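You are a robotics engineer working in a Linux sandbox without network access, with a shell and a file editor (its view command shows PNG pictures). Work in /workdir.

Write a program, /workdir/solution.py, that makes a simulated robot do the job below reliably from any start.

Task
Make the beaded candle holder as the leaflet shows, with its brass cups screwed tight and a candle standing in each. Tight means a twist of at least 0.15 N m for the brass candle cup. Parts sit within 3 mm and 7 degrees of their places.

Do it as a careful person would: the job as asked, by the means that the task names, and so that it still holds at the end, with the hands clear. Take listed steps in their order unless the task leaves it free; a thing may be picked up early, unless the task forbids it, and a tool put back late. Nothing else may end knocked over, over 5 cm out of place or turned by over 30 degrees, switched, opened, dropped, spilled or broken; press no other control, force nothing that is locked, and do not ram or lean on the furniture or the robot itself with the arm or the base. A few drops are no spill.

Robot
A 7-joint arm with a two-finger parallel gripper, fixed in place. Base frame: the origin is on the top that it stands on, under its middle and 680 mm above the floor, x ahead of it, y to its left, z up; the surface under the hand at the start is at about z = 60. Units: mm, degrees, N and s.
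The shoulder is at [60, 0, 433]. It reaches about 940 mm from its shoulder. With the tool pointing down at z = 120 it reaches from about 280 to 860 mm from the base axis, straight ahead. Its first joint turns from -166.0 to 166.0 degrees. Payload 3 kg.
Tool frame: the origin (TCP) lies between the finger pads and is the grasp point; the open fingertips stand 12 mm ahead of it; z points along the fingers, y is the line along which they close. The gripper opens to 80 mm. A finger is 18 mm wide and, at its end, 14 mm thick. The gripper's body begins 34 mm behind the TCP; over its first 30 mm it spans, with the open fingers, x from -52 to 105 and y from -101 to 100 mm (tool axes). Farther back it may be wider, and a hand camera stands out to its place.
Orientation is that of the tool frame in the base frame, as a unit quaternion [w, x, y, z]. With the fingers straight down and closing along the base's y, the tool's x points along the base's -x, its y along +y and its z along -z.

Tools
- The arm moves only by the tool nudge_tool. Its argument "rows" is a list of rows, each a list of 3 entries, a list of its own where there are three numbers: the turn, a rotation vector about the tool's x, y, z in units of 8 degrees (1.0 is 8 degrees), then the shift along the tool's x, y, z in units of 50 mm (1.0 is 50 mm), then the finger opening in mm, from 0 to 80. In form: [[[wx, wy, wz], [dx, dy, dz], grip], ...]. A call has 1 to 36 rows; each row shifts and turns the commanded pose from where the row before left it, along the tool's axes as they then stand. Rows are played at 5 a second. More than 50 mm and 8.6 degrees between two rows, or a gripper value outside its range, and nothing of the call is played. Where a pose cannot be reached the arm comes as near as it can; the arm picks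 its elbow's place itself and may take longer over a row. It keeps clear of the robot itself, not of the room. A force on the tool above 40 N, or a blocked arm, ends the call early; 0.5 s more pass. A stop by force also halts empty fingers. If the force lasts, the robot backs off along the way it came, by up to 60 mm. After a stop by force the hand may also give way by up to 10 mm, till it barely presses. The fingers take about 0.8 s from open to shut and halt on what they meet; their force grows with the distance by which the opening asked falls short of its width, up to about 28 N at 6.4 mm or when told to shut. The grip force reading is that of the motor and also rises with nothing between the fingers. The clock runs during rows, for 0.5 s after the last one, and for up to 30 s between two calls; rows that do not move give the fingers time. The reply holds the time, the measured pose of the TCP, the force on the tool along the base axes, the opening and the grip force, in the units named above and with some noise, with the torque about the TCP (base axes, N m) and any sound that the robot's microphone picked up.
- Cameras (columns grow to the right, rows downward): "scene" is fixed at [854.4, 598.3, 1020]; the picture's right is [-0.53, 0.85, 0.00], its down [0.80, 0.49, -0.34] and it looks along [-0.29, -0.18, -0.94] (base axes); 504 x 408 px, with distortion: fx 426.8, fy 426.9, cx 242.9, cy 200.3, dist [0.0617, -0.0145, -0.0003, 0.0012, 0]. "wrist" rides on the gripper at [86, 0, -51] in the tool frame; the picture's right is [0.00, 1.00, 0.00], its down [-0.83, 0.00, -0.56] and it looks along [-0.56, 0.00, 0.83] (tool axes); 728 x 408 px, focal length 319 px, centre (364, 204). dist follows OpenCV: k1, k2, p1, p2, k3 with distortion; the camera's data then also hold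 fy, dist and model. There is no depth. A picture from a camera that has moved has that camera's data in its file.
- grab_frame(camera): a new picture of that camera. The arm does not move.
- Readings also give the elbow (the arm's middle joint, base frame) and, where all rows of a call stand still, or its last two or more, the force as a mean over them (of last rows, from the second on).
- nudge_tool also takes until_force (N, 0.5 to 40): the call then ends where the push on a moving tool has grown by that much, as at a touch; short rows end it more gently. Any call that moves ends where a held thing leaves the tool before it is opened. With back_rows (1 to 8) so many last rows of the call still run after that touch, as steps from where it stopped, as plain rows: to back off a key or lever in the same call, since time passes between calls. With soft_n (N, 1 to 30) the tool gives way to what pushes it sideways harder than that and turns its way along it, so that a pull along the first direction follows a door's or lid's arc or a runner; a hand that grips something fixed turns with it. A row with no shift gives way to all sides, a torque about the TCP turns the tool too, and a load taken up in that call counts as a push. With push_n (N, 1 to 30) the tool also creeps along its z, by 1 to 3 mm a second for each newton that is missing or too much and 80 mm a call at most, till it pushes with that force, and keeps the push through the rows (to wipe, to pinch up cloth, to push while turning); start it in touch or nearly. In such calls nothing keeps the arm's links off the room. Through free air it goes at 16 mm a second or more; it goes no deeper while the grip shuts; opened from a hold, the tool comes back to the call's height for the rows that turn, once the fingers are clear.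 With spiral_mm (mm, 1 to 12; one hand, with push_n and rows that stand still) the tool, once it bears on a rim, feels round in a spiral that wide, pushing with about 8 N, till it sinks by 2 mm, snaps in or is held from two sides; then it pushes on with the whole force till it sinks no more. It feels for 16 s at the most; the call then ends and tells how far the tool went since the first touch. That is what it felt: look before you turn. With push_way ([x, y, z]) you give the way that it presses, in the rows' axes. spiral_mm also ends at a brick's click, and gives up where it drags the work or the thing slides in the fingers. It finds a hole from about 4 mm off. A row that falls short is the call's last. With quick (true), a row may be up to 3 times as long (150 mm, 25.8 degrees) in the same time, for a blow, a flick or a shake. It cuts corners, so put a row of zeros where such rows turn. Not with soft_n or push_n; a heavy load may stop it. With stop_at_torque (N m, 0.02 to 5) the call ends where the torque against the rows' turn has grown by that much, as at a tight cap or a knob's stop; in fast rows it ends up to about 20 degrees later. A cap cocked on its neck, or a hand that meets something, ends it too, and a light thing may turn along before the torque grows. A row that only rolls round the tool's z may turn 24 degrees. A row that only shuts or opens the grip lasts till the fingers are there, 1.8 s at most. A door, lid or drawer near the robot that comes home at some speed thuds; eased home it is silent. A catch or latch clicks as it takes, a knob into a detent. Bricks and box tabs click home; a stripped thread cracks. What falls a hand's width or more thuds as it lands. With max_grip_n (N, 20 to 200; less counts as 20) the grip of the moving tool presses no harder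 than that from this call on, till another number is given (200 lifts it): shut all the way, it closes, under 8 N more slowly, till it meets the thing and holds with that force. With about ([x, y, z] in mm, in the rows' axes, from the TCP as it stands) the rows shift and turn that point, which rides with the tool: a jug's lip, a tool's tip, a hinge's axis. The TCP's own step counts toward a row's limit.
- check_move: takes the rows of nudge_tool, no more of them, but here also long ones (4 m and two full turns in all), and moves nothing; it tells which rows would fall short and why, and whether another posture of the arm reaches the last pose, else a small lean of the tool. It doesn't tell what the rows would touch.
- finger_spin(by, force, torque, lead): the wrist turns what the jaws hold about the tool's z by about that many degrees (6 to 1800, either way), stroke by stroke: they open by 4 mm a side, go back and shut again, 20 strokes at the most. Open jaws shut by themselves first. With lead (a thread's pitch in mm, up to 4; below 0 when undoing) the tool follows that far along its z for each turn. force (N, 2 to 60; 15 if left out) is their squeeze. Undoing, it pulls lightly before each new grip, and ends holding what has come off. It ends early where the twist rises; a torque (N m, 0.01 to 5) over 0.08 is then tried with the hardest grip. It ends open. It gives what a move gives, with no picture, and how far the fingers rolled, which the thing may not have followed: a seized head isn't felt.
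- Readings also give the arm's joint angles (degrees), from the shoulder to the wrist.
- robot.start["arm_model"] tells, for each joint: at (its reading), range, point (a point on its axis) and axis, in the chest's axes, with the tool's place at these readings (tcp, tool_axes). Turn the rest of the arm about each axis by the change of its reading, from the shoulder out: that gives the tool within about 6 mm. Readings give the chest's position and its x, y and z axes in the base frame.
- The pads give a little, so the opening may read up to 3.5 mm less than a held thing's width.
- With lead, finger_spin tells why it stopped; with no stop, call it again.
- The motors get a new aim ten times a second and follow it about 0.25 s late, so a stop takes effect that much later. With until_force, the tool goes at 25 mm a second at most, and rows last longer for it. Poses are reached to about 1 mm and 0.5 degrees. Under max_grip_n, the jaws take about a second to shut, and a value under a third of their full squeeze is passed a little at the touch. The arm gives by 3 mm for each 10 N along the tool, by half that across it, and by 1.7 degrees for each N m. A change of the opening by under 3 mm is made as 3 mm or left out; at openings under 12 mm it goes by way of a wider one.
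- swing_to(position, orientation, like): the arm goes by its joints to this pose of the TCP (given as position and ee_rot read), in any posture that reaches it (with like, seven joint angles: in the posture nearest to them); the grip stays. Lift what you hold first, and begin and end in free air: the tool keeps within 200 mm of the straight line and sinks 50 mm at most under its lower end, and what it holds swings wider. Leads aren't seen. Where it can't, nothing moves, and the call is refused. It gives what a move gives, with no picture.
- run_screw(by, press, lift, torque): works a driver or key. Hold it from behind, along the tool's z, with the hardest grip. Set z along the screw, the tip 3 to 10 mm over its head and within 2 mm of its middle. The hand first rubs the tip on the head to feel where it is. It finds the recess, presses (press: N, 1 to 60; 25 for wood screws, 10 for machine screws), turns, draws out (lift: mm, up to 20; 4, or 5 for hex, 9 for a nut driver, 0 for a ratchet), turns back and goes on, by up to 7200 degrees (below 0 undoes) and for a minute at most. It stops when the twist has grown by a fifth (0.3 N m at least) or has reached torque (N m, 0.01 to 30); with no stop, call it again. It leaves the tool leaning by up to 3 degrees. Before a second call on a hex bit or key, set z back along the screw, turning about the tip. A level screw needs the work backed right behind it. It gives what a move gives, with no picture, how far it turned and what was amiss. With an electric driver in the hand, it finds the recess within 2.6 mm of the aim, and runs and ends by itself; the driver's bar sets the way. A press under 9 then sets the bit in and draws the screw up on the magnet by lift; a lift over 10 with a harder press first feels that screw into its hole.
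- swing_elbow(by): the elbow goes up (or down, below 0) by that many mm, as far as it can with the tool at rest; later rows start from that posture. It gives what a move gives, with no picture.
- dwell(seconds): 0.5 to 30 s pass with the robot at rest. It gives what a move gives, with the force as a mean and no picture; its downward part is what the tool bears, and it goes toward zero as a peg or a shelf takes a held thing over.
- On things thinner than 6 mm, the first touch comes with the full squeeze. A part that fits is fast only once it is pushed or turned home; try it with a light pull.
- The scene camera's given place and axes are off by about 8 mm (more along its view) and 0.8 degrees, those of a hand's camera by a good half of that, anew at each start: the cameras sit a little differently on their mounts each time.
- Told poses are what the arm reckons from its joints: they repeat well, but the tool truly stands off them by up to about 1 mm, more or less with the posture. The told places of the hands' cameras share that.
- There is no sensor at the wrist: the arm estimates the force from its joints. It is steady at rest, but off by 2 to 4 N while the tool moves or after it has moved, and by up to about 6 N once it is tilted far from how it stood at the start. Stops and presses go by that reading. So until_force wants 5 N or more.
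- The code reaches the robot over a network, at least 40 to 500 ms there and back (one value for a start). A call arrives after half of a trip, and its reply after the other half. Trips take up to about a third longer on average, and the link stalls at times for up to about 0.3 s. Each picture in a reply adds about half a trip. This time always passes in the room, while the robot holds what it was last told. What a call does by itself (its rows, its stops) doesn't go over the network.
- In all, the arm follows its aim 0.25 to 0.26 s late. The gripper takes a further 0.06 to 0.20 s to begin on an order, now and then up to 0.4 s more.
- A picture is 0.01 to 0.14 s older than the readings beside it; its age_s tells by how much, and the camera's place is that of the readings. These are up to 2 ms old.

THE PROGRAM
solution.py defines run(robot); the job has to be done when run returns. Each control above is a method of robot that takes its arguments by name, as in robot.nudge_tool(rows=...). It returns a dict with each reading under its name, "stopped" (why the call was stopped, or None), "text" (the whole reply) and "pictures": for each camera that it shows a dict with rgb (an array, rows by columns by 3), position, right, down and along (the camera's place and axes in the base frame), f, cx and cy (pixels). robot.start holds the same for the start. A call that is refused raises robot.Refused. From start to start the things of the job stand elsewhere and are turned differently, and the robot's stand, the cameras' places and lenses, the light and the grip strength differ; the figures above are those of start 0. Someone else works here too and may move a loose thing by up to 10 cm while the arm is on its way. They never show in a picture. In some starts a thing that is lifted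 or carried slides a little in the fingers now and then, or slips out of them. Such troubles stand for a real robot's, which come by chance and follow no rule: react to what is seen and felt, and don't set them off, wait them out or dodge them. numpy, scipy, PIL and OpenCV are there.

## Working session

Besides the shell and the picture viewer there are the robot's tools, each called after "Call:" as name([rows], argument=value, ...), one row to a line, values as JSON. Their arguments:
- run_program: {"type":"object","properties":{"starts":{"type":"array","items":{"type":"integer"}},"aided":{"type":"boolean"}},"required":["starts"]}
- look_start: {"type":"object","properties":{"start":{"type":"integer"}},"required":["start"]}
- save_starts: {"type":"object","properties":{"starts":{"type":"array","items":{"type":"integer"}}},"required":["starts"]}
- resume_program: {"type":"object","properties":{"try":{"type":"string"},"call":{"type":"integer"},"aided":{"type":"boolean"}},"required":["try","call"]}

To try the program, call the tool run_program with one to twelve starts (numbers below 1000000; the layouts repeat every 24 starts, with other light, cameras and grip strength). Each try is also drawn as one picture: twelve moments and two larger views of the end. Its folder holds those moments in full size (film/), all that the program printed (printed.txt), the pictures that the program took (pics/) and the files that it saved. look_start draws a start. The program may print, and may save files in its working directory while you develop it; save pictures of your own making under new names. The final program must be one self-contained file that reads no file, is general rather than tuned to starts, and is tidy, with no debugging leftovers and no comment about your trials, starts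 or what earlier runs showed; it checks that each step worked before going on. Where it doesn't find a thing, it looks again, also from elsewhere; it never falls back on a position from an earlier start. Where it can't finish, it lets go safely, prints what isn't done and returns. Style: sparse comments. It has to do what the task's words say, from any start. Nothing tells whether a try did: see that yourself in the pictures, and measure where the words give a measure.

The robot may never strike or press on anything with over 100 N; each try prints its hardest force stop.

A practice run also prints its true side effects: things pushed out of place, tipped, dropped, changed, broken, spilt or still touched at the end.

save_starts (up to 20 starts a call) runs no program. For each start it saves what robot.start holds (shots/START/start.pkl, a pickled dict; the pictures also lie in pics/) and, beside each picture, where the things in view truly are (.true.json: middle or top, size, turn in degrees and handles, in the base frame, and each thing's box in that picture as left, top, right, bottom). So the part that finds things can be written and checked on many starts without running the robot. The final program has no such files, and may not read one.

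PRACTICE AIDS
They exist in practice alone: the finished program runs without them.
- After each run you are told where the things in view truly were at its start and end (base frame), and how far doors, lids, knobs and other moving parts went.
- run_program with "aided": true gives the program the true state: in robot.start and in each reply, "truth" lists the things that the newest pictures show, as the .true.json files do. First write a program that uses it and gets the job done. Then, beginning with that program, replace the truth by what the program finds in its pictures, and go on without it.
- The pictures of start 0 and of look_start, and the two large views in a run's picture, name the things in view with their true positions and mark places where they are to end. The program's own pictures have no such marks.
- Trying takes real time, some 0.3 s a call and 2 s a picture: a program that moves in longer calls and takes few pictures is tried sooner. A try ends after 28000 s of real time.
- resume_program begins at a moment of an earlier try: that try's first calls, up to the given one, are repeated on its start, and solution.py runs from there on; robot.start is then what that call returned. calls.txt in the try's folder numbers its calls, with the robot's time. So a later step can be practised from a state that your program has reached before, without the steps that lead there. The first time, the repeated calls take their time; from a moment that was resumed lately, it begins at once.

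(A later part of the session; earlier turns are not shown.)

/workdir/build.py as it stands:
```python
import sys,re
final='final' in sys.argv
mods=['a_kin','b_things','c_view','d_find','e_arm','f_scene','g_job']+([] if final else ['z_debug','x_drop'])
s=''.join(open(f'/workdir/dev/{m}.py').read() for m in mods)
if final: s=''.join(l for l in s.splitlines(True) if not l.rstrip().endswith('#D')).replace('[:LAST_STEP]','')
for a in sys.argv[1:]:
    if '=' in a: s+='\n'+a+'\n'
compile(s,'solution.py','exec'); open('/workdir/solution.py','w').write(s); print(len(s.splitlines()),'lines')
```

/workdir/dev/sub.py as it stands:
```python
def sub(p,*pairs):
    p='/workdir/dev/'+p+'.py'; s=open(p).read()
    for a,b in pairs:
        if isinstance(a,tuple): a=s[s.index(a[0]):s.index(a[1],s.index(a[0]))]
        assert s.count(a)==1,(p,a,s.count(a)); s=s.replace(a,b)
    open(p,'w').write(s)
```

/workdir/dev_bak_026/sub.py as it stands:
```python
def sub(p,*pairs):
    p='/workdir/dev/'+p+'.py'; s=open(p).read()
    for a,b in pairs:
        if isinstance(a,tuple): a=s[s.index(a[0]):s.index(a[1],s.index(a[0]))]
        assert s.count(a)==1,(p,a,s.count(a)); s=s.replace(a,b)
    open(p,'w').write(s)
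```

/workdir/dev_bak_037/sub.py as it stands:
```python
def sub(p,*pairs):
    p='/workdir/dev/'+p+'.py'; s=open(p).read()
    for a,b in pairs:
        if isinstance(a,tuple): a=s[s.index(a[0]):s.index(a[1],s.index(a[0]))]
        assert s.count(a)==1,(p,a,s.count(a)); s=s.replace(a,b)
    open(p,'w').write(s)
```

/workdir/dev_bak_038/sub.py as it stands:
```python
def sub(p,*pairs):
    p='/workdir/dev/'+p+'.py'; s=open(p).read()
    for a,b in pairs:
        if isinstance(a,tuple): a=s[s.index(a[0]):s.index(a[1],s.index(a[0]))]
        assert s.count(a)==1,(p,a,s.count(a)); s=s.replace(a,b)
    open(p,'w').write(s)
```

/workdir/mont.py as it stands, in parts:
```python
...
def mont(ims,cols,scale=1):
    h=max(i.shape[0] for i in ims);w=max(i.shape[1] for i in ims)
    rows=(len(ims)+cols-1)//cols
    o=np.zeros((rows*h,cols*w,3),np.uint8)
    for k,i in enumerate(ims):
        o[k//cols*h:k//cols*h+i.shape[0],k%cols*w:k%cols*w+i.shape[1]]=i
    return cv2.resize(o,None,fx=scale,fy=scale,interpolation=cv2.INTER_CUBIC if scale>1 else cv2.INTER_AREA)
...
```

```bash
cd /workdir && for d in runs/040_*; do echo == $d; grep -vE "travel" $d/log.txt | cut -c1-200; done
```

```text
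== runs/040_start122
  22 p4   coarse 60 [np.float64(0.74), np.float64(0.61), np.float64(0.93), np.float64(0.71)]
  72 p11  survey 11 table 60.0 [ 0.4  0.7 10.8 -0.3  0.3  0.1] shows 0.62
  72 p11  teal bead 0
  72 p11   choose cost 1.0 
  98 p12   pre [ 0.9 -0.1  0. ] shows 1.00 true [ 0.8 -1.  -0. ] tilt 0 drift [0.1 0.  0. ]
 103 p12   grip 29.5 [ 0.  -0.   0.2]
 106 p12   drawn [-34.4   3.6   0. ] None
 121 p14   aim base [0.3 0.5 0. ] part [0.1 0.3 0.1] [-0.  -0.1 -0. ] shows [ 9.9 10. ] w 29.5 drift [-0.1  0.   0. ] true [ 0.3 -0.6  0.1] tilt 0
 127 p14   put (0, 0) sunk 44.4 of 44.0 [-0.1 -0.3] [-0.6  0.1]  F [0.3, 0.1, 2.4]
 130 p15   seen 0.94 [-0.3  0.  -0.7] true [ 0.4 -1.   0.6] tilt 0 base yaw 135.0
 130 p15  teal bead 2
 130 p15   choose cost 0.0 
 144 p16   pre [ 0.6 -0.5  0. ] shows 1.00 true [ 0.4 -0.8 -0. ] tilt 0 drift [0. 0. 0.]
 148 p16   grip 29.7 [-0.1 -0.2 -0. ]
 151 p17      follow board 0.54 [ 0.5 -0.5  0. ]
 160 p18   aim base [-0.3 -1.1  0.2] part [-0.   0.3  0.1] [-0.  -0.3 -0. ] shows [9.8 9.8] w 29.5 drift [ 0.  -0.1 -0.1] true [1.2 0.2 0.4] tilt 0
 167 p18   put (0, 0) sunk 43.6 of 44.0 [0.3 0.2] [0.3 0.5]  F [0.6, -0.3, 1.9]
 171 p19   seen 1.00 [ 0.2  0.4 -0.4] true [1.3 0.6 0.4] tilt 0 base yaw 134.9
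== runs/040_start25
  21 p4   coarse 0 [np.float64(0.76), np.float64(0.69), np.float64(0.97), np.float64(0.79)]
  66 p11  survey 11 table 0.4 [-1.3  1.3 -4.2 -0.1  0.1 -0.3] shows 0.69
  66 p11  teal bead 0
  66 p11   choose cost 0.0 
  83 p12   pre [0.3 0.3 0. ] shows 1.00 true [ 0.   0.2 -0.4] tilt 0 drift [0. 0. 0.]
  87 p12   grip 29.6 [-0.1  0.1 -0.5]
  99 p13   aim base [ 0.4  0.2 -0.2] part [ 0.4  0.1 -0.1] [0.  0.2 0. ] shows [10.   9.9] w 29.6 drift [0.  0.  0.2] true [-0.2 -0.7 -0.5] tilt 0
 105 p13   put (0, 0) sunk 41.6 of 42.0 [0.2 0.1] [-0.1  0.5]  F [-0.9, 1.9, 1.4]
 108 p14   seen 0.99 [-0.2  0.4 -0.4] true [ 0.2 -0.3 -0. ] tilt 0 base yaw 0.2
 108 p14  teal bead 2
 108 p14   choose cost 5.3 
 121 p15   pre [0.2 0.9 0. ] shows 0.99 true [ 0.3 -0.1 -0.4] tilt 0 drift [0.  0.  0.1]
 125 p15   grip 29.1 [-0.2  0.  -0.3]
 136 p16   aim base [ 0.4 -0.1 -0.2] part [0.6 0.2 0.1] [-0.   0.2 -0. ] shows [10.   9.7] w 29.1 drift [-0.2  0.   0. ] true [-0.4 -0.4 -0.2] tilt 0
 140 p16   put (0, 0) sunk 36.6 of 36.0 [-0.2 -0.2] [ 0.3 -0. ]  F [-1.6, 3.5, 1.7]
 144 p17   seen 0.97 [0.1 0.  0.2] true [ 0.4 -0.1 -0.6] tilt 0 base yaw 0.1
== runs/040_start30
  20 p4   coarse 60 [np.float64(0.72), np.float64(0.63), np.float64(0.94), np.float64(0.64)]
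  67 p11  survey 11 table 60.7 [-0.9 -0.9  5.6  0.1  0.2 -1. ] shows 0.65
  67 p11  teal bead 0
  67 p11   choose cost 0.0 
  92 p12   pre [-0.5 -0.5  0. ] shows 1.00 true [-0.   0.3 -0.7] tilt 0 drift [0.1 0.  0.1]
  97 p12   grip 28.2 [-0.   0.1  0.1]
 108 p13   aim base [-0.2  0.1 -0.2] part [0.1 0.3 0.1] [-0.  -0.1 -0. ] shows [10. 10.] w 28.2 drift [ 0.5 -0.3  0. ] true [ 0.2 -0.1 -0.2] tilt 0
 115 p13   put (0, 0) sunk 41.5 of 42.0 [0.2 1. ] [0.1 0.6]  F [0.0, -0.9, 0.4]
 118 p14   seen 0.99 [-0.1  0.4 -0.3] true [ 0.5  0.  -0.4] tilt 0 base yaw 135.1
 118 p14  teal bead 2
 118 p14   choose cost 0.0 
 130 p15   pre [-0.3 -0.5  0. ] shows 1.00 true [-0.4  0.5 -0.7] tilt 0 drift [0.1 0.  0. ]
 134 p15   grip 29.6 [-0.1 -0.1 -0. ]
 144 p16   aim base [ 0.1 -0.3 -0.3] part [-0.1  0.3 -0.1] [-0.  -0.1 -0. ] shows [ 9.9 10. ] w 29.6 drift [-0.2  0.   0. ] true [ 0.8  0.2 -0.2] tilt 0
 151 p16   put (0, 0) sunk 41.7 of 42.0 [-0.5 -0.6] [ 0.1 -0.6]  F [0.2, 0.2, 0.2]
 154 p17   seen 1.00 [-0.  -0.3 -0.3] true [-0.5 -0.  -0.4] tilt 0 base yaw 135.1
```

```bash
cd /workdir && python3 - <<'E'
import sys; sys.path.insert(0,'dev')
from sub import sub
sub('g_job',("""        for ahead, aside in [(0, 0), (0, 0), (1.2, 0), (-1.2, 0), (0, 1.2), (0, -1.2), (2.4, 0), (-2.4, 0)]:
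""","""        for ahead, aside in [(0, 0)] * 2 + [(d * a, d * b) for d in (1.2, 2.4) for a, b in WAYS]:
"""),("""class Lost(Trouble):
""","""WAYS = [(1, 0), (-1, 0), (0, 1), (0, -1)]


class Lost(Trouble):
"""))
E
python3 build.py final; awk 'length>120' solution.py | wc -l; grep -nE "#D|LAST|log\(|pickle|open\(" solution.py | grep -v "np.log"; grep -n -B3 -A6 "^WAYS" solution.py; cp solution.py v/final_b.py; rm -rf dev_bak_041; cp -r dev dev_bak_041
```

```text
1552 lines
0
205:    """Likeness to a range of colours, given by log(R/G) and log(G/B), their spread and the log brightness."""
1137-
1138-# ---------------------------------------------------------------- the job
1139-
1140:WAYS = [(1, 0), (-1, 0), (0, 1), (0, -1)]
1141-
1142-
1143-class Lost(Trouble):
1144-    """Something is not where it was thought to be; `spot` is where to look."""
1145-
1146-    def __init__(self, message, spot):
```

Call:
run_program(starts=[145,147,148,150,152,154,157,158,160,162,164,165])

```text
start 145: the program ran to its end; ended at 1014 s after 446 calls; force stops 0; side effects: none; picture: runs/041_start145/film.png
truly, at the start (base frame, mm): teal drum bead middle [332.0, 198.0, 20.0], turned -7.0 degrees; pink saucer bead middle [243.0, 63.0, 16.0], turned -7.0 degrees; wooden ball bead middle [323.0, 126.0, 23.0], turned -7.0 degrees; yellow faceted bead middle [269.0, 278.0, 19.0], turned -7.0 degrees; green saucer bead middle [715.0, 326.0, 16.0], turned 19.0 degrees; wooden ball bead middle [260.0, 206.0, 23.0], turned -7.0 degrees; teal drum bead middle [252.0, 135.0, 20.0], turned -7.0 degrees; pink saucer bead middle [315.0, 55.0, 16.0], turned -7.0 degrees; beeswax candle middle [854.0, 145.0, 51.0], turned 19.0 degrees; beeswax candle middle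 [831.0, 213.0, 51.0], turned 19.0 degrees; beeswax candle middle [807.0, 281.0, 51.0], turned 19.0 degrees; brass candle cup middle [786.0, 122.0, 25.0], turned -71.0 degrees; brass candle cup middle [763.0, 190.0, 25.0], turned -71.0 degrees; brass candle cup middle [739.0, 258.0, 25.0], turned -71.0 degrees; terrazzo candle base middle [545.0, 230.0, 64.0], turned 0.0 degrees; bead board middle [292.0, 166.0, 7.0], turned -7.0 degrees
truly, at the end (base frame, mm): pink saucer bead middle [623.0, 227.0, 55.0], turned -13.0 degrees; wooden ball bead middle [546.0, 228.0, 38.0], turned 172.0 degrees; green saucer bead middle [546.0, 228.0, 83.0], turned -47.0 degrees; wooden ball bead middle [545.0, 228.0, 106.0], turned 151.0 degrees; teal drum bead middle [623.0, 227.0, 35.0], turned -32.0 degrees; pink saucer bead middle [466.0, 230.0, 55.0], turned 13.0 degrees; beeswax candle middle [467.0, 229.0, 119.0], turned -110.0 degrees; beeswax candle middle [623.0, 227.0, 119.0], turned 78.0 degrees; beeswax candle middle [545.0, 228.0, 177.0], turned 39.0 degrees; brass candle cup middle [467.0, 229.0, 80.0], turned -83.0 degrees; brass candle cup middle [623.0, 228.0, 80.0], turned 97.0 degrees; brass candle cup middle [545.0, 229.0, 138.0], turned -125.0 degrees; terrazzo candle base middle [545.0, 229.0, 64.0], turned -1.0 degrees; candle holder leaflet middle [545.0, 505.0, 133.0], turned 0.0 degrees; purple drum bead middle [340.0, 269.0, 20.0], turned -7.0 degrees; bead board middle [292.0, 166.0, 7.0], turned -7.0 degrees
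Done: all beads are on, the cups are tight and the candles stand in them.

start 147: the program ran to its end; ended at 954 s after 423 calls; force stops 0; side effects: none; picture: runs/041_start147/film.png
truly, at the start (base frame, mm): teal drum bead middle [389.0, 330.0, 20.0], turned 2.0 degrees; pink saucer bead middle [322.0, 183.0, 16.0], turned 2.0 degrees; wooden ball bead middle [391.0, 258.0, 23.0], turned 2.0 degrees; yellow faceted bead middle [314.0, 399.0, 19.0], turned 2.0 degrees; green saucer bead middle [815.0, 302.0, 16.0], turned -10.0 degrees; wooden ball bead middle [317.0, 327.0, 23.0], turned 2.0 degrees; teal drum bead middle [319.0, 255.0, 20.0], turned 2.0 degrees; pink saucer bead middle [394.0, 186.0, 16.0], turned 2.0 degrees; beeswax candle middle [849.0, 77.0, 51.0], turned -10.0 degrees; beeswax candle middle [861.0, 148.0, 51.0], turned -10.0 degrees; beeswax candle middle [874.0, 219.0, 51.0], turned -10.0 degrees; brass candle cup middle [778.0, 89.0, 25.0], turned -100.0 degrees; brass candle cup middle [790.0, 160.0, 25.0], turned -100.0 degrees; brass candle cup middle [803.0, 231.0, 25.0], turned -100.0 degrees; black stop bar middle [178.0, 364.0, 9.0], turned 90.0 degrees; brass diamond ornament middle [153.0, 302.0, 14.0], turned 0.0 degrees
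truly, at the end (base frame, mm): pink saucer bead middle [671.0, 278.0, 55.0], turned 136.0 degrees; wooden ball bead middle [593.0, 278.0, 38.0], turned -5.0 degrees; green saucer bead middle [594.0, 278.0, 83.0], turned 179.0 degrees; wooden ball bead middle [593.0, 278.0, 106.0], turned -18.0 degrees; teal drum bead middle [672.0, 278.0, 35.0], turned 76.0 degrees; pink saucer bead middle [515.0, 278.0, 55.0], turned -11.0 degrees; beeswax candle middle [594.0, 278.0, 177.0], turned 20.0 degrees; beeswax candle middle [515.0, 279.0, 119.0], turned 170.0 degrees; beeswax candle middle [671.0, 278.0, 119.0], turned -170.0 degrees; brass candle cup middle [594.0, 278.0, 138.0], turned -130.0 degrees; brass candle cup middle [672.0, 278.0, 80.0], turned 89.0 degrees; brass candle cup middle [516.0, 279.0, 80.0], turned 117.0 degrees; terrazzo candle base middle [594.0, 278.0, 64.0], turned 0.0 degrees; candle holder leaflet middle [697.0, 485.0, 133.0], turned -8.0 degrees; purple drum bead middle [386.0, 401.0, 20.0], turned 2.0 degrees; bead board middle [354.0, 292.0, 7.0], turned 2.0 degrees
Done: all beads are on, the cups are tight and the candles stand in them.

start 148: the program ran to its end; ended at 1016 s after 461 calls; force stops 0; side effects: none; picture: runs/041_start148/film.png
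truly, at the start (base frame, mm): teal drum bead middle [695.0, 214.0, 80.0], turned 143.0 degrees; pink saucer bead middle [839.0, 286.0, 76.0], turned 143.0 degrees; wooden ball bead middle [738.0, 272.0, 83.0], turned 143.0 degrees; yellow faceted bead middle [710.0, 113.0, 79.0], turned 143.0 degrees; green saucer bead middle [391.0, 423.0, 76.0], turned 143.0 degrees; wooden ball bead middle [753.0, 171.0, 83.0], turned 143.0 degrees; teal drum bead middle [796.0, 229.0, 80.0], turned 143.0 degrees; pink saucer bead middle [781.0, 330.0, 76.0], turned 143.0 degrees; beeswax candle middle [462.0, 640.0, 111.0], turned 143.0 degrees; beeswax candle middle [419.0, 582.0, 111.0], turned 143.0 degrees; beeswax candle middle [377.0, 524.0, 111.0], turned 143.0 degrees; brass candle cup middle [520.0, 597.0, 85.0], turned 53.0 degrees; brass candle cup middle [477.0, 539.0, 85.0], turned 53.0 degrees; brass candle cup middle [434.0, 481.0, 85.0], turned 53.0 degrees; candle holder leaflet middle [389.0, 170.0, 193.0], turned 135.0 degrees; purple drum bead middle [652.0, 156.0, 80.0], turned 143.0 degrees
truly, at the end (base frame, mm): teal drum bead middle [528.0, 420.0, 95.0], turned 177.0 degrees; pink saucer bead middle [636.0, 308.0, 115.0], turned -42.0 degrees; wooden ball bead middle [583.0, 364.0, 98.0], turned -162.0 degrees; yellow faceted bead middle [583.0, 363.0, 124.0], turned 80.0 degrees; green saucer bead middle [583.0, 364.0, 143.0], turned 128.0 degrees; wooden ball bead middle [583.0, 364.0, 166.0], turned 163.0 degrees; teal drum bead middle [637.0, 307.0, 95.0], turned 122.0 degrees; pink saucer bead middle [528.0, 419.0, 115.0], turned 34.0 degrees; beeswax candle middle [637.0, 308.0, 179.0], turned 23.0 degrees; beeswax candle middle [528.0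, 419.0, 179.0], turned -57.0 degrees; beeswax candle middle [583.0, 363.0, 237.0], turned -127.0 degrees; brass candle cup middle [637.0, 308.0, 140.0], turned -132.0 degrees; brass candle cup middle [528.0, 419.0, 140.0], turned -22.0 degrees; brass candle cup middle [582.0, 363.0, 198.0], turned -123.0 degrees; terrazzo candle base middle [582.0, 363.0, 124.0], turned 134.0 degrees; candle holder leaflet middle [389.0, 170.0, 193.0], turned 135.0 degrees
Done: all beads are on, the cups are tight and the candles stand in them.

start 150: the program ran to its end; ended at 946 s after 447 calls; force stops 0; side effects: none; picture: runs/041_start150/film.png
truly, at the start (base frame, mm): teal drum bead middle [712.0, 169.0, 80.0], turned 134.0 degrees; pink saucer bead middle [866.0, 217.0, 76.0], turned 134.0 degrees; wooden ball bead middle [764.0, 219.0, 83.0], turned 134.0 degrees; yellow faceted bead middle [710.0, 67.0, 79.0], turned 134.0 degrees; green saucer bead middle [370.0, 471.0, 76.0], turned 129.0 degrees; wooden ball bead middle [762.0, 117.0, 83.0], turned 134.0 degrees; teal drum bead middle [814.0, 167.0, 80.0], turned 134.0 degrees; pink saucer bead middle [816.0, 269.0, 76.0], turned 134.0 degrees; beeswax candle middle [493.0, 663.0, 111.0], turned 129.0 degrees; beeswax candle middle [437.0, 617.0, 111.0], turned 129.0 degrees; beeswax candle middle [381.0, 572.0, 111.0], turned 129.0 degrees; brass candle cup middle [538.0, 607.0, 85.0], turned 39.0 degrees; brass candle cup middle [482.0, 561.0, 85.0], turned 39.0 degrees; brass candle cup middle [426.0, 516.0, 85.0], turned 39.0 degrees; candle holder leaflet middle [352.0, 242.0, 193.0], turned 134.0 degrees; orange faceted bead middle [325.0, 527.0, 79.0], turned 129.0 degrees
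truly, at the end (base frame, mm): pink saucer bead middle [637.0, 308.0, 115.0], turned -41.0 degrees; wooden ball bead middle [583.0, 364.0, 98.0], turned -165.0 degrees; green saucer bead middle [583.0, 363.0, 143.0], turned 20.0 degrees; wooden ball bead middle [584.0, 364.0, 166.0], turned -27.0 degrees; teal drum bead middle [637.0, 308.0, 95.0], turned -25.0 degrees; pink saucer bead middle [529.0, 419.0, 115.0], turned -73.0 degrees; beeswax candle middle [637.0, 308.0, 179.0], turned 39.0 degrees; beeswax candle middle [529.0, 420.0, 179.0], turned -171.0 degrees; beeswax candle middle [583.0, 364.0, 237.0], turned -52.0 degrees; brass candle cup middle [638.0, 308.0, 140.0], turned -160.0 degrees; brass candle cup middle [528.0, 419.0, 140.0], turned -83.0 degrees; brass candle cup middle [583.0, 364.0, 198.0], turned -84.0 degrees; terrazzo candle base middle [583.0, 364.0, 124.0], turned 134.0 degrees; candle holder leaflet middle [352.0, 242.0, 193.0], turned 134.0 degrees; candle board middle [431.0, 567.0, 72.0], turned 129.0 degrees; orange faceted bead middle [325.0, 527.0, 79.0], turned 129.0 degrees
Done: all beads are on, the cups are tight and the candles stand in them.

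start 152: the program ran to its end; ended at 965 s after 430 calls; force stops 0; side effects: none; picture: runs/041_start152/film.png
truly, at the start (base frame, mm): teal drum bead middle [692.0, 197.0, 80.0], turned 141.0 degrees; pink saucer bead middle [838.0, 264.0, 76.0], turned 141.0 degrees; wooden ball bead middle [737.0, 253.0, 83.0], turned 141.0 degrees; yellow faceted bead middle [702.0, 96.0, 79.0], turned 141.0 degrees; green saucer bead middle [367.0, 408.0, 76.0], turned 141.0 degrees; wooden ball bead middle [748.0, 152.0, 83.0], turned 141.0 degrees; teal drum bead middle [793.0, 208.0, 80.0], turned 141.0 degrees; pink saucer bead middle [782.0, 309.0, 76.0], turned 141.0 degrees; beeswax candle middle [447.0, 621.0, 111.0], turned 141.0 degrees; beeswax candle middle [402.0, 565.0, 111.0], turned 141.0 degrees; beeswax candle middle [357.0, 509.0, 111.0], turned 141.0 degrees; brass candle cup middle [503.0, 576.0, 85.0], turned 51.0 degrees; brass candle cup middle [458.0, 520.0, 85.0], turned 51.0 degrees; brass candle cup middle [413.0, 464.0, 85.0], turned 51.0 degrees; orange faceted bead middle [311.0, 453.0, 79.0], turned 141.0 degrees; candle holder leaflet middle [389.0, 170.0, 193.0], turned 135.0 degrees
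truly, at the end (base frame, mm): teal drum bead middle [528.0, 417.0, 95.0], turned 76.0 degrees; pink saucer bead middle [638.0, 308.0, 115.0], turned -43.0 degrees; wooden ball bead middle [583.0, 363.0, 98.0], turned -12.0 degrees; yellow faceted bead middle [583.0, 362.0, 124.0], turned 13.0 degrees; green saucer bead middle [583.0, 362.0, 143.0], turned -43.0 degrees; wooden ball bead middle [582.0, 362.0, 166.0], turned 162.0 degrees; teal drum bead middle [638.0, 308.0, 95.0], turned 146.0 degrees; pink saucer bead middle [526.0, 417.0, 115.0], turned -39.0 degrees; beeswax candle middle [638.0, 308.0, 179.0], turned 56.0 degrees; beeswax candle middle [527.0, 417.0, 179.0], turned -159.0 degrees; beeswax candle middle [582.0, 362.0, 237.0], turned 6.0 degrees; brass candle cup middle [638.0, 307.0, 140.0], turned -7.0 degrees; brass candle cup middle [527.0, 417.0, 140.0], turned -83.0 degrees; brass candle cup middle [582.0, 362.0, 198.0], turned 22.0 degrees; terrazzo candle base middle [582.0, 362.0, 124.0], turned 135.0 degrees; candle holder leaflet middle [389.0, 170.0, 193.0], turned 135.0 degrees
Done: all beads are on, the cups are tight and the candles stand in them.

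start 154: the program ran to its end; ended at 1121 s after 435 calls; force stops 0; side effects: none; picture: runs/041_start154/film.png
truly, at the start (base frame, mm): teal drum bead middle [376.0, 181.0, 20.0], turned -2.0 degrees; pink saucer bead middle [299.0, 39.0, 16.0], turned -2.0 degrees; wooden ball bead middle [374.0, 109.0, 23.0], turned -2.0 degrees; yellow faceted bead middle [306.0, 255.0, 19.0], turned -2.0 degrees; green saucer bead middle [784.0, 239.0, 16.0], turned 12.0 degrees; wooden ball bead middle [304.0, 183.0, 23.0], turned -2.0 degrees; teal drum bead middle [302.0, 111.0, 20.0], turned -2.0 degrees; pink saucer bead middle [371.0, 37.0, 16.0], turned -2.0 degrees; beeswax candle middle [898.0, 42.0, 51.0], turned 12.0 degrees; beeswax candle middle [883.0, 112.0, 51.0], turned 12.0 degrees; beeswax candle middle [869.0, 183.0, 51.0], turned 12.0 degrees; brass candle cup middle [827.0, 27.0, 25.0], turned -78.0 degrees; brass candle cup middle [813.0, 98.0, 25.0], turned -78.0 degrees; brass candle cup middle [798.0, 168.0, 25.0], turned -78.0 degrees; terrazzo candle base middle [595.0, 180.0, 64.0], turned 0.0 degrees; purple drum bead middle [378.0, 253.0, 20.0], turned -2.0 degrees
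truly, at the end (base frame, mm): teal drum bead middle [517.0, 180.0, 35.0], turned -16.0 degrees; pink saucer bead middle [672.0, 179.0, 55.0], turned 16.0 degrees; wooden ball bead middle [595.0, 179.0, 38.0], turned -8.0 degrees; yellow faceted bead middle [595.0, 180.0, 64.0], turned -136.0 degrees; green saucer bead middle [595.0, 179.0, 83.0], turned -38.0 degrees; wooden ball bead middle [594.0, 179.0, 106.0], turned 153.0 degrees; teal drum bead middle [672.0, 179.0, 35.0], turned -21.0 degrees; pink saucer bead middle [516.0, 179.0, 55.0], turned 3.0 degrees; beeswax candle middle [673.0, 179.0, 119.0], turned -153.0 degrees; beeswax candle middle [517.0, 180.0, 119.0], turned 72.0 degrees; beeswax candle middle [595.0, 179.0, 177.0], turned -174.0 degrees; brass candle cup middle [517.0, 180.0, 80.0], turned -1.0 degrees; brass candle cup middle [673.0, 179.0, 80.0], turned 96.0 degrees; brass candle cup middle [595.0, 179.0, 138.0], turned -68.0 degrees; terrazzo candle base middle [595.0, 179.0, 64.0], turned 0.0 degrees; candle holder leaflet middle [564.0, 443.0, 133.0], turned -2.0 degrees
Done: all beads are on, the cups are tight and the candles stand in them.

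start 157: the program ran to its end; ended at 954 s after 445 calls; force stops 0; side effects: none; picture: runs/041_start157/film.png
truly, at the start (base frame, mm): teal drum bead middle [723.0, 222.0, 80.0], turned 120.0 degrees; pink saucer bead middle [884.0, 233.0, 76.0], turned 120.0 degrees; wooden ball bead middle [785.0, 258.0, 83.0], turned 120.0 degrees; yellow faceted bead middle [698.0, 123.0, 79.0], turned 120.0 degrees; green saucer bead middle [389.0, 466.0, 76.0], turned 135.0 degrees; wooden ball bead middle [760.0, 160.0, 83.0], turned 120.0 degrees; teal drum bead middle [822.0, 196.0, 80.0], turned 120.0 degrees; pink saucer bead middle [847.0, 295.0, 76.0], turned 120.0 degrees; beeswax candle middle [491.0, 670.0, 111.0], turned 135.0 degrees; beeswax candle middle [440.0, 619.0, 111.0], turned 135.0 degrees; beeswax candle middle [389.0, 568.0, 111.0], turned 135.0 degrees; brass candle cup middle [542.0, 619.0, 85.0], turned 45.0 degrees; brass candle cup middle [491.0, 568.0, 85.0], turned 45.0 degrees; brass candle cup middle [440.0, 517.0, 85.0], turned 45.0 degrees; candle holder leaflet middle [397.0, 173.0, 193.0], turned 134.0 degrees
truly, at the end (base frame, mm): pink saucer bead middle [527.0, 418.0, 115.0], turned -19.0 degrees; wooden ball bead middle [582.0, 363.0, 98.0], turned -47.0 degrees; green saucer bead middle [582.0, 363.0, 143.0], turned -171.0 degrees; wooden ball bead middle [582.0, 363.0, 166.0], turned 132.0 degrees; teal drum bead middle [637.0, 308.0, 95.0], turned 116.0 degrees; pink saucer bead middle [637.0, 308.0, 115.0], turned -44.0 degrees; beeswax candle middle [638.0, 308.0, 179.0], turned -115.0 degrees; beeswax candle middle [527.0, 418.0, 179.0], turned 110.0 degrees; beeswax candle middle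 [582.0, 363.0, 237.0], turned -30.0 degrees; brass candle cup middle [638.0, 308.0, 140.0], turned -147.0 degrees; brass candle cup middle [527.0, 418.0, 140.0], turned 85.0 degrees; brass candle cup middle [582.0, 363.0, 198.0], turned 60.0 degrees; terrazzo candle base middle [582.0, 363.0, 124.0], turned 135.0 degrees; candle holder leaflet middle [397.0, 173.0, 193.0], turned 134.0 degrees; purple drum bead middle [661.0, 185.0, 80.0], turned 120.0 degrees; candle board middle [440.0, 568.0, 72.0], turned 135.0 degrees
Done: all beads are on, the cups are tight and the candles stand in them.

start 158: the program ran to its end; ended at 960 s after 432 calls; force stops 0; side effects: none; picture: runs/041_start158/film.png
truly, at the start (base frame, mm): teal drum bead middle [420.0, 122.0, 20.0], turned -5.0 degrees; wooden ball bead middle [414.0, 50.0, 23.0], turned -5.0 degrees; yellow faceted bead middle [355.0, 200.0, 19.0], turned -5.0 degrees; green saucer bead middle [773.0, 161.0, 16.0], turned 13.0 degrees; wooden ball bead middle [348.0, 129.0, 23.0], turned -5.0 degrees; pink saucer bead middle [407.0, -21.0, 16.0], turned -5.0 degrees; beeswax candle middle [891.0, -34.0, 51.0], turned 13.0 degrees; beeswax candle middle [875.0, 36.0, 51.0], turned 13.0 degrees; beeswax candle middle [859.0, 107.0, 51.0], turned 13.0 degrees; brass candle cup middle [820.0, -50.0, 25.0], turned -77.0 degrees; brass candle cup middle [805.0, 21.0, 25.0], turned -77.0 degrees; brass candle cup middle [789.0, 91.0, 25.0], turned -77.0 degrees; bead board middle [381.0, 90.0, 7.0], turned -5.0 degrees; purple drum bead middle [426.0, 194.0, 20.0], turned -5.0 degrees; terrazzo candle base middle [595.0, 180.0, 64.0], turned 0.0 degrees; blank type spacer middle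 [203.0, 90.0, 14.0], turned 0.0 degrees
truly, at the end (base frame, mm): pink saucer bead middle [672.0, 177.0, 55.0], turned 24.0 degrees; wooden ball bead middle [594.0, 178.0, 38.0], turned -180.0 degrees; green saucer bead middle [594.0, 179.0, 83.0], turned -129.0 degrees; wooden ball bead middle [594.0, 178.0, 106.0], turned 169.0 degrees; teal drum bead middle [672.0, 178.0, 35.0], turned -11.0 degrees; pink saucer bead middle [516.0, 180.0, 55.0], turned -135.0 degrees; beeswax candle middle [516.0, 180.0, 119.0], turned -92.0 degrees; beeswax candle middle [673.0, 178.0, 119.0], turned -122.0 degrees; beeswax candle middle [594.0, 179.0, 177.0], turned -173.0 degrees; brass candle cup middle [516.0, 180.0, 80.0], turned -154.0 degrees; brass candle cup middle [672.0, 178.0, 80.0], turned 96.0 degrees; brass candle cup middle [594.0, 179.0, 138.0], turned -139.0 degrees; terrazzo candle base middle [594.0, 179.0, 64.0], turned -1.0 degrees; purple drum bead middle [426.0, 194.0, 20.0], turned -5.0 degrees; candle holder leaflet middle [627.0, 446.0, 133.0], turned 2.0 degrees; bead board middle [381.0, 90.0, 7.0], turned -5.0 degrees
Done: all beads are on, the cups are tight and the candles stand in them.

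start 160: the program ran to its end; ended at 953 s after 463 calls; force stops 0; side effects: none; picture: runs/041_start160/film.png
truly, at the start (base frame, mm): teal drum bead middle [707.0, 175.0, 80.0], turned 139.0 degrees; pink saucer bead middle [856.0, 236.0, 76.0], turned 139.0 degrees; wooden ball bead middle [754.0, 229.0, 83.0], turned 139.0 degrees; yellow faceted bead middle [713.0, 74.0, 79.0], turned 139.0 degrees; green saucer bead middle [395.0, 446.0, 76.0], turned 131.0 degrees; wooden ball bead middle [761.0, 128.0, 83.0], turned 139.0 degrees; teal drum bead middle [808.0, 182.0, 80.0], turned 139.0 degrees; pink saucer bead middle [802.0, 284.0, 76.0], turned 139.0 degrees; beeswax candle middle [511.0, 642.0, 111.0], turned 131.0 degrees; beeswax candle middle [457.0, 595.0, 111.0], turned 131.0 degrees; beeswax candle middle [402.0, 548.0, 111.0], turned 131.0 degrees; brass candle cup middle [558.0, 587.0, 85.0], turned 41.0 degrees; brass candle cup middle [504.0, 540.0, 85.0], turned 41.0 degrees; brass candle cup middle [449.0, 493.0, 85.0], turned 41.0 degrees; candle holder leaflet middle [395.0, 184.0, 193.0], turned 135.0 degrees; terrazzo candle base middle [583.0, 364.0, 124.0], turned 135.0 degrees
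truly, at the end (base frame, mm): pink saucer bead middle [639.0, 309.0, 115.0], turned -36.0 degrees; wooden ball bead middle [584.0, 363.0, 98.0], turned -16.0 degrees; green saucer bead middle [583.0, 364.0, 143.0], turned -99.0 degrees; wooden ball bead middle [583.0, 363.0, 166.0], turned -21.0 degrees; teal drum bead middle [638.0, 308.0, 95.0], turned -52.0 degrees; pink saucer bead middle [528.0, 418.0, 115.0], turned -61.0 degrees; beeswax candle middle [638.0, 309.0, 179.0], turned 141.0 degrees; beeswax candle middle [528.0, 419.0, 179.0], turned 31.0 degrees; beeswax candle middle [583.0, 364.0, 237.0], turned -39.0 degrees; brass candle cup middle [638.0, 309.0, 140.0], turned -137.0 degrees; brass candle cup middle [528.0, 419.0, 140.0], turned -85.0 degrees; brass candle cup middle [583.0, 364.0, 198.0], turned -123.0 degrees; terrazzo candle base middle [583.0, 364.0, 124.0], turned 135.0 degrees; candle holder leaflet middle [395.0, 184.0, 193.0], turned 135.0 degrees; candle board middle [453.0, 544.0, 72.0], turned 131.0 degrees; orange faceted bead middle [348.0, 501.0, 79.0], turned 131.0 degrees
Done: all beads are on, the cups are tight and the candles stand in them.

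start 162: the program ran to its end; ended at 927 s after 432 calls; force stops 0; side effects: none; picture: runs/041_start162/film.png
truly, at the start (base frame, mm): teal drum bead middle [696.0, 227.0, 80.0], turned 137.0 degrees; pink saucer bead middle [847.0, 283.0, 76.0], turned 137.0 degrees; wooden ball bead middle [745.0, 279.0, 83.0], turned 137.0 degrees; yellow faceted bead middle [700.0, 125.0, 79.0], turned 137.0 degrees; green saucer bead middle [362.0, 412.0, 76.0], turned 140.0 degrees; wooden ball bead middle [749.0, 178.0, 83.0], turned 137.0 degrees; teal drum bead middle [798.0, 230.0, 80.0], turned 137.0 degrees; pink saucer bead middle [794.0, 332.0, 76.0], turned 137.0 degrees; beeswax candle middle [447.0, 623.0, 111.0], turned 140.0 degrees; beeswax candle middle [401.0, 568.0, 111.0], turned 140.0 degrees; beeswax candle middle [354.0, 513.0, 111.0], turned 140.0 degrees; brass candle cup middle [502.0, 576.0, 85.0], turned 50.0 degrees; brass candle cup middle [456.0, 521.0, 85.0], turned 50.0 degrees; brass candle cup middle [409.0, 466.0, 85.0], turned 50.0 degrees; candle holder leaflet middle [389.0, 170.0, 193.0], turned 135.0 degrees; purple drum bead middle [647.0, 174.0, 80.0], turned 137.0 degrees
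truly, at the end (base frame, mm): pink saucer bead middle [639.0, 309.0, 115.0], turned -47.0 degrees; wooden ball bead middle [584.0, 364.0, 98.0], turned -22.0 degrees; green saucer bead middle [583.0, 364.0, 143.0], turned -114.0 degrees; wooden ball bead middle [583.0, 363.0, 166.0], turned 147.0 degrees; teal drum bead middle [640.0, 309.0, 95.0], turned 98.0 degrees; pink saucer bead middle [528.0, 419.0, 115.0], turned 13.0 degrees; beeswax candle middle [639.0, 309.0, 179.0], turned 34.0 degrees; beeswax candle middle [528.0, 419.0, 179.0], turned 99.0 degrees; beeswax candle middle [583.0, 364.0, 237.0], turned 164.0 degrees; brass candle cup middle [639.0, 309.0, 140.0], turned -18.0 degrees; brass candle cup middle [528.0, 419.0, 140.0], turned -99.0 degrees; brass candle cup middle [583.0, 364.0, 198.0], turned -8.0 degrees; terrazzo candle base middle [583.0, 364.0, 124.0], turned 135.0 degrees; candle holder leaflet middle [389.0, 170.0, 193.0], turned 135.0 degrees; purple drum bead middle [647.0, 174.0, 80.0], turned 137.0 degrees; candle board middle [405.0, 517.0, 72.0], turned 140.0 degrees
Done: all beads are on, the cups are tight and the candles stand in them.

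start 164: the program ran to its end; ended at 1129 s after 543 calls; force stops 0; side effects: none; picture: runs/041_start164/film.png
truly, at the start (base frame, mm): teal drum bead middle [396.0, 230.0, 20.0], turned 0.0 degrees; pink saucer bead middle [324.0, 85.0, 16.0], turned 0.0 degrees; wooden ball bead middle [396.0, 158.0, 23.0], turned 0.0 degrees; yellow faceted bead middle [323.0, 301.0, 19.0], turned 0.0 degrees; green saucer bead middle [795.0, 198.0, 16.0], turned -8.0 degrees; wooden ball bead middle [324.0, 229.0, 23.0], turned 0.0 degrees; teal drum bead middle [324.0, 157.0, 20.0], turned 0.0 degrees; pink saucer bead middle [396.0, 86.0, 16.0], turned 0.0 degrees; beeswax candle middle [837.0, -25.0, 51.0], turned -8.0 degrees; beeswax candle middle [847.0, 46.0, 51.0], turned -8.0 degrees; beeswax candle middle [857.0, 117.0, 51.0], turned -8.0 degrees; brass candle cup middle [766.0, -16.0, 25.0], turned -98.0 degrees; brass candle cup middle [776.0, 56.0, 25.0], turned -98.0 degrees; brass candle cup middle [785.0, 127.0, 25.0], turned -98.0 degrees; purple drum bead middle [395.0, 302.0, 20.0], turned 0.0 degrees; black stop bar middle [178.0, 264.0, 9.0], turned 90.0 degrees
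truly, at the end (base frame, mm): pink saucer bead middle [672.0, 177.0, 55.0], turned 9.0 degrees; wooden ball bead middle [594.0, 178.0, 38.0], turned 160.0 degrees; green saucer bead middle [594.0, 178.0, 83.0], turned 124.0 degrees; wooden ball bead middle [595.0, 178.0, 106.0], turned 158.0 degrees; teal drum bead middle [672.0, 177.0, 35.0], turned -18.0 degrees; pink saucer bead middle [516.0, 179.0, 55.0], turned 38.0 degrees; beeswax candle middle [594.0, 178.0, 177.0], turned -132.0 degrees; beeswax candle middle [672.0, 177.0, 119.0], turned -12.0 degrees; beeswax candle middle [517.0, 179.0, 119.0], turned 157.0 degrees; brass candle cup middle [594.0, 178.0, 138.0], turned -130.0 degrees; brass candle cup middle [672.0, 177.0, 80.0], turned 98.0 degrees; brass candle cup middle [516.0, 179.0, 80.0], turned 61.0 degrees; terrazzo candle base middle [594.0, 178.0, 64.0], turned -1.0 degrees; candle holder leaflet middle [595.0, 455.0, 133.0], turned 0.0 degrees; purple drum bead middle [395.0, 302.0, 20.0], turned 0.0 degrees; bead board middle [360.0, 194.0, 7.0], turned 0.0 degrees
teal bead on rod 3: the teal bead slipped out
candle on rod 3: the candle slipped out
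Done: all beads are on, the cups are tight and the candles stand in them.

start 165: the program ran to its end; ended at 1027 s after 457 calls; force stops 0; side effects: none; picture: runs/041_start165/film.png
truly, at the start (base frame, mm): teal drum bead middle [723.0, 216.0, 80.0], turned 132.0 degrees; pink saucer bead middle [878.0, 260.0, 76.0], turned 132.0 degrees; wooden ball bead middle [776.0, 265.0, 83.0], turned 132.0 degrees; yellow faceted bead middle [718.0, 114.0, 79.0], turned 132.0 degrees; green saucer bead middle [329.0, 452.0, 76.0], turned 128.0 degrees; wooden ball bead middle [772.0, 163.0, 83.0], turned 132.0 degrees; teal drum bead middle [825.0, 211.0, 80.0], turned 132.0 degrees; pink saucer bead middle [829.0, 313.0, 76.0], turned 132.0 degrees; beeswax candle middle [456.0, 641.0, 111.0], turned 128.0 degrees; beeswax candle middle [399.0, 597.0, 111.0], turned 128.0 degrees; beeswax candle middle [342.0, 553.0, 111.0], turned 128.0 degrees; brass candle cup middle [500.0, 584.0, 85.0], turned 38.0 degrees; brass candle cup middle [443.0, 540.0, 85.0], turned 38.0 degrees; brass candle cup middle [386.0, 496.0, 85.0], turned 38.0 degrees; candle holder leaflet middle [389.0, 170.0, 193.0], turned 135.0 degrees; orange faceted bead middle [285.0, 509.0, 79.0], turned 128.0 degrees
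truly, at the end (base frame, mm): pink saucer bead middle [528.0, 419.0, 115.0], turned -10.0 degrees; wooden ball bead middle [582.0, 362.0, 98.0], turned -15.0 degrees; green saucer bead middle [582.0, 362.0, 143.0], turned -31.0 degrees; wooden ball bead middle [582.0, 362.0, 166.0], turned -29.0 degrees; teal drum bead middle [637.0, 307.0, 95.0], turned -59.0 degrees; pink saucer bead middle [637.0, 307.0, 115.0], turned -44.0 degrees; beeswax candle middle [637.0, 307.0, 179.0], turned -132.0 degrees; beeswax candle middle [528.0, 419.0, 179.0], turned -137.0 degrees; beeswax candle middle [582.0, 363.0, 237.0], turned -47.0 degrees; brass candle cup middle [636.0, 307.0, 140.0], turned -20.0 degrees; brass candle cup middle [528.0, 419.0, 140.0], turned -87.0 degrees; brass candle cup middle [582.0, 363.0, 198.0], turned 152.0 degrees; terrazzo candle base middle [582.0, 363.0, 124.0], turned 134.0 degrees; candle holder leaflet middle [389.0, 170.0, 193.0], turned 135.0 degrees; purple drum bead middle [670.0, 167.0, 80.0], turned 132.0 degrees; candle board middle [393.0, 547.0, 72.0], turned 128.0 degrees
Done: all beads are on, the cups are tight and the candles stand in them.
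```

```bash
cd /workdir; ls runs/041_start145 runs/041_start145/film; cat mont.py; for d in runs/041_*; do echo $d $(ls $d/pics | tail -1) $(grep -c finger_spin $d/calls.txt); done; grep -n finger_spin runs/041_start164/calls.txt | cut -c1-260
```

```text
runs/041_start145:
calls.txt
film
film.png
pics
printed.txt
solution.py

runs/041_start145/film:
00_0s.png
01_40s.png
02_80s.png
03_102s.png
04_148s.png
05_185s.png
06_258s.png
07_320s.png
08_489s.png
09_696s.png
10_955s.png
11_1014s.png
import cv2,numpy as np,sys
def mont(ims,cols,scale=1):
    h=max(i.shape[0] for i in ims);w=max(i.shape[1] for i in ims)
    rows=(len(ims)+cols-1)//cols
    o=np.zeros((rows*h,cols*w,3),np.uint8)
    for k,i in enumerate(ims):
        o[k//cols*h:k//cols*h+i.shape[0],k%cols*w:k%cols*w+i.shape[1]]=i
    return cv2.resize(o,None,fx=scale,fy=scale,interpolation=cv2.INTER_CUBIC if scale>1 else cv2.INTER_AREA)
if __name__=='__main__':
    out,cols,sc=sys.argv[1],int(sys.argv[2]),float(sys.argv[3])
    cv2.imwrite(out,mont([cv2.imread(f) for f in sys.argv[4:]],cols,sc))
runs/041_start145 496_wrist.png 7
runs/041_start147 471_wrist.png 6
runs/041_start148 509_wrist.png 8
runs/041_start150 493_wrist.png 6
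runs/041_start152 478_wrist.png 6
runs/041_start154 485_wrist.png 6
runs/041_start157 492_wrist.png 6
runs/041_start158 481_wrist.png 6
runs/041_start160 510_wrist.png 6
runs/041_start162 478_wrist.png 6
runs/041_start164 596_wrist.png 6
runs/041_start165 509_wrist.png 6
339:339 570.4 s finger_spin
340:340 621.0 s finger_spin
373:373 731.6 s finger_spin
374:374 770.5 s finger_spin
406:406 876.3 s finger_spin
407:407 925.1 s finger_spin
```

View /workdir/runs/041_start164/film.png

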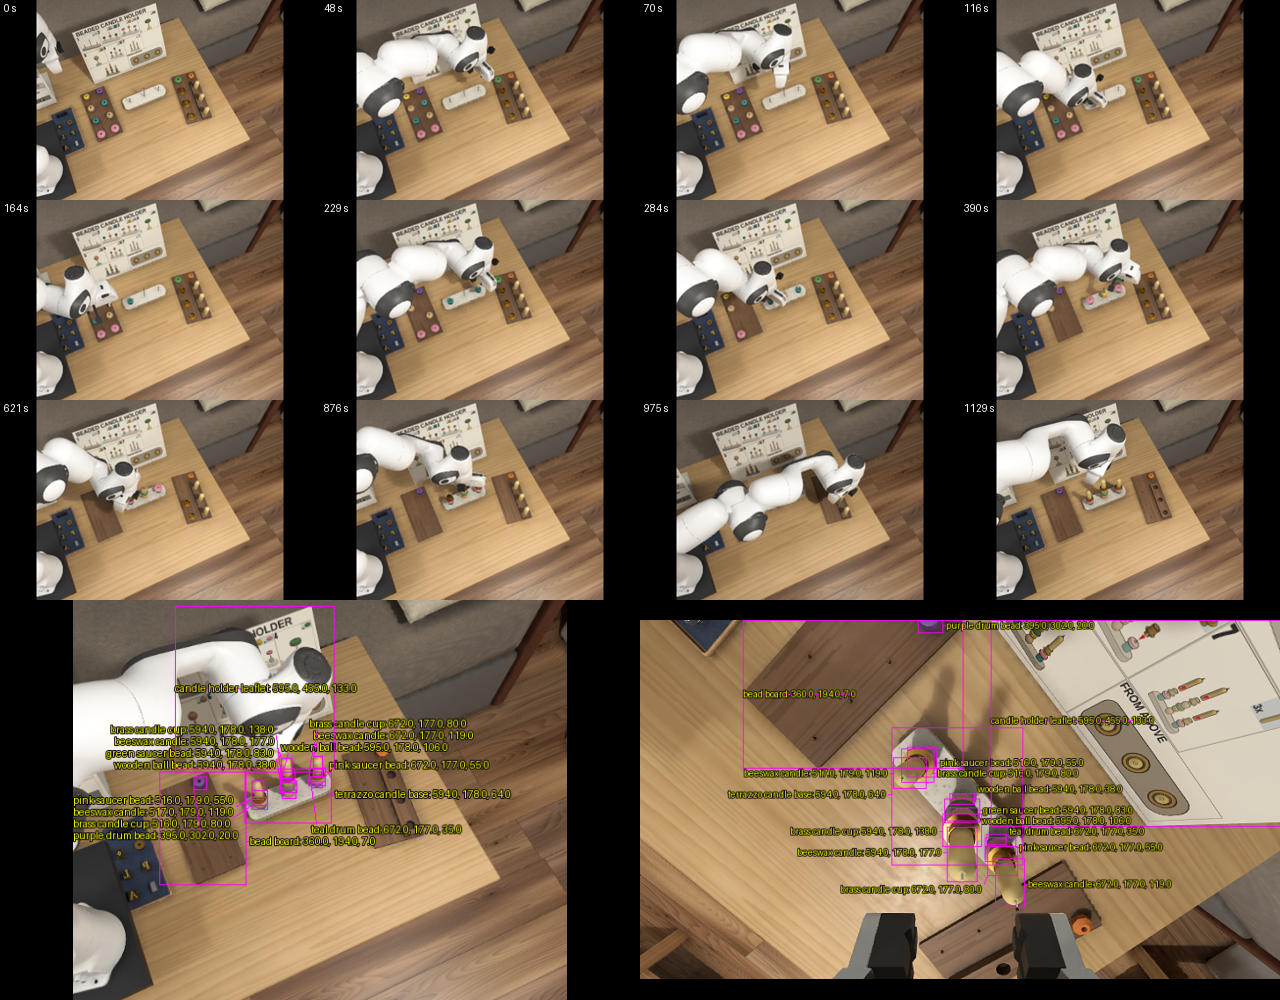

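```bash
cd /workdir && for d in runs/041_start164; do tail -14 $d/calls.txt; ls $d/pics | tail -14; done; python3 - <<'E'
import cv2,glob,numpy as np,re,json
from mont import mont
ims=[]
for d in sorted(glob.glob('runs/041_start*')):
    fs=sorted(glob.glob(d+'/pics/*_wrist.png'))
    print(d,[f[-13:] for f in fs[-6:]])
E
```

```text
530 1111.0 s grab_frame
531 1112.5 s nudge_tool
532 1114.3 s swing_to
533 1115.5 s dwell
534 1115.7 s grab_frame
535 1117.8 s swing_to
536 1119.8 s swing_to
537 1121.7 s swing_to
538 1122.9 s dwell
539 1123.1 s grab_frame
540 1125.3 s swing_to
541 1127.4 s swing_to
542 1128.6 s dwell
543 1128.8 s grab_frame
555_wrist.json
555_wrist.png
563_wrist.json
563_wrist.png
575_wrist.json
575_wrist.png
583_wrist.json
583_wrist.png
587_wrist.json
587_wrist.png
592_wrist.json
592_wrist.png
596_wrist.json
596_wrist.png
runs/041_start145 ['464_wrist.png', '475_wrist.png', '482_wrist.png', '486_wrist.png', '492_wrist.png', '496_wrist.png']
runs/041_start147 ['442_wrist.png', '452_wrist.png', '458_wrist.png', '462_wrist.png', '467_wrist.png', '471_wrist.png']
runs/041_start148 ['470_wrist.png', '484_wrist.png', '492_wrist.png', '500_wrist.png', '505_wrist.png', '509_wrist.png']
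runs/041_start150 ['461_wrist.png', '472_wrist.png', '478_wrist.png', '484_wrist.png', '489_wrist.png', '493_wrist.png']
runs/041_start152 ['443_wrist.png', '457_wrist.png', '465_wrist.png', '469_wrist.png', '474_wrist.png', '478_wrist.png']
runs/041_start154 ['448_wrist.png', '460_wrist.png', '468_wrist.png', '476_wrist.png', '481_wrist.png', '485_wrist.png']
runs/041_start157 ['457_wrist.png', '471_wrist.png', '479_wrist.png', '483_wrist.png', '488_wrist.png', '492_wrist.png']
runs/041_start158 ['444_wrist.png', '456_wrist.png', '464_wrist.png', '471_wrist.png', '477_wrist.png', '481_wrist.png']
runs/041_start160 ['476_wrist.png', '487_wrist.png', '494_wrist.png', '501_wrist.png', '506_wrist.png', '510_wrist.png']
runs/041_start162 ['447_wrist.png', '456_wrist.png', '465_wrist.png', '469_wrist.png', '474_wrist.png', '478_wrist.png']
runs/041_start164 ['563_wrist.png', '575_wrist.png', '583_wrist.png', '587_wrist.png', '592_wrist.png', '596_wrist.png']
runs/041_start165 ['474_wrist.png', '485_wrist.png', '493_wrist.png', '499_wrist.png', '505_wrist.png', '509_wrist.png']
```

```bash
cd /workdir && cat > dev/endm.py <<'E'
import cv2,glob,sys
sys.path.insert(0,'/workdir')
from mont import mont
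ims=[]
for d in sorted(glob.glob('/workdir/runs/%s_start*'%sys.argv[1])):
    fs=sorted(glob.glob(d+'/pics/*_wrist.png'))
    for f in fs[-3:-1]:
        im=cv2.imread(f); h,w=im.shape[:2]
        im=cv2.resize(im[h//2-130:h//2+90,w//2-130:w//2+130],None,fx=1.2,fy=1.2,interpolation=cv2.INTER_CUBIC)
        cv2.putText(im,d[-3:],(4,16),0,0.55,(0,0,255),2); ims.append(im)
cv2.imwrite('/workdir/v/ends_%s.png'%sys.argv[1],mont(ims,6))
E
python3 dev/endm.py 041
```

```text
(no output)
```

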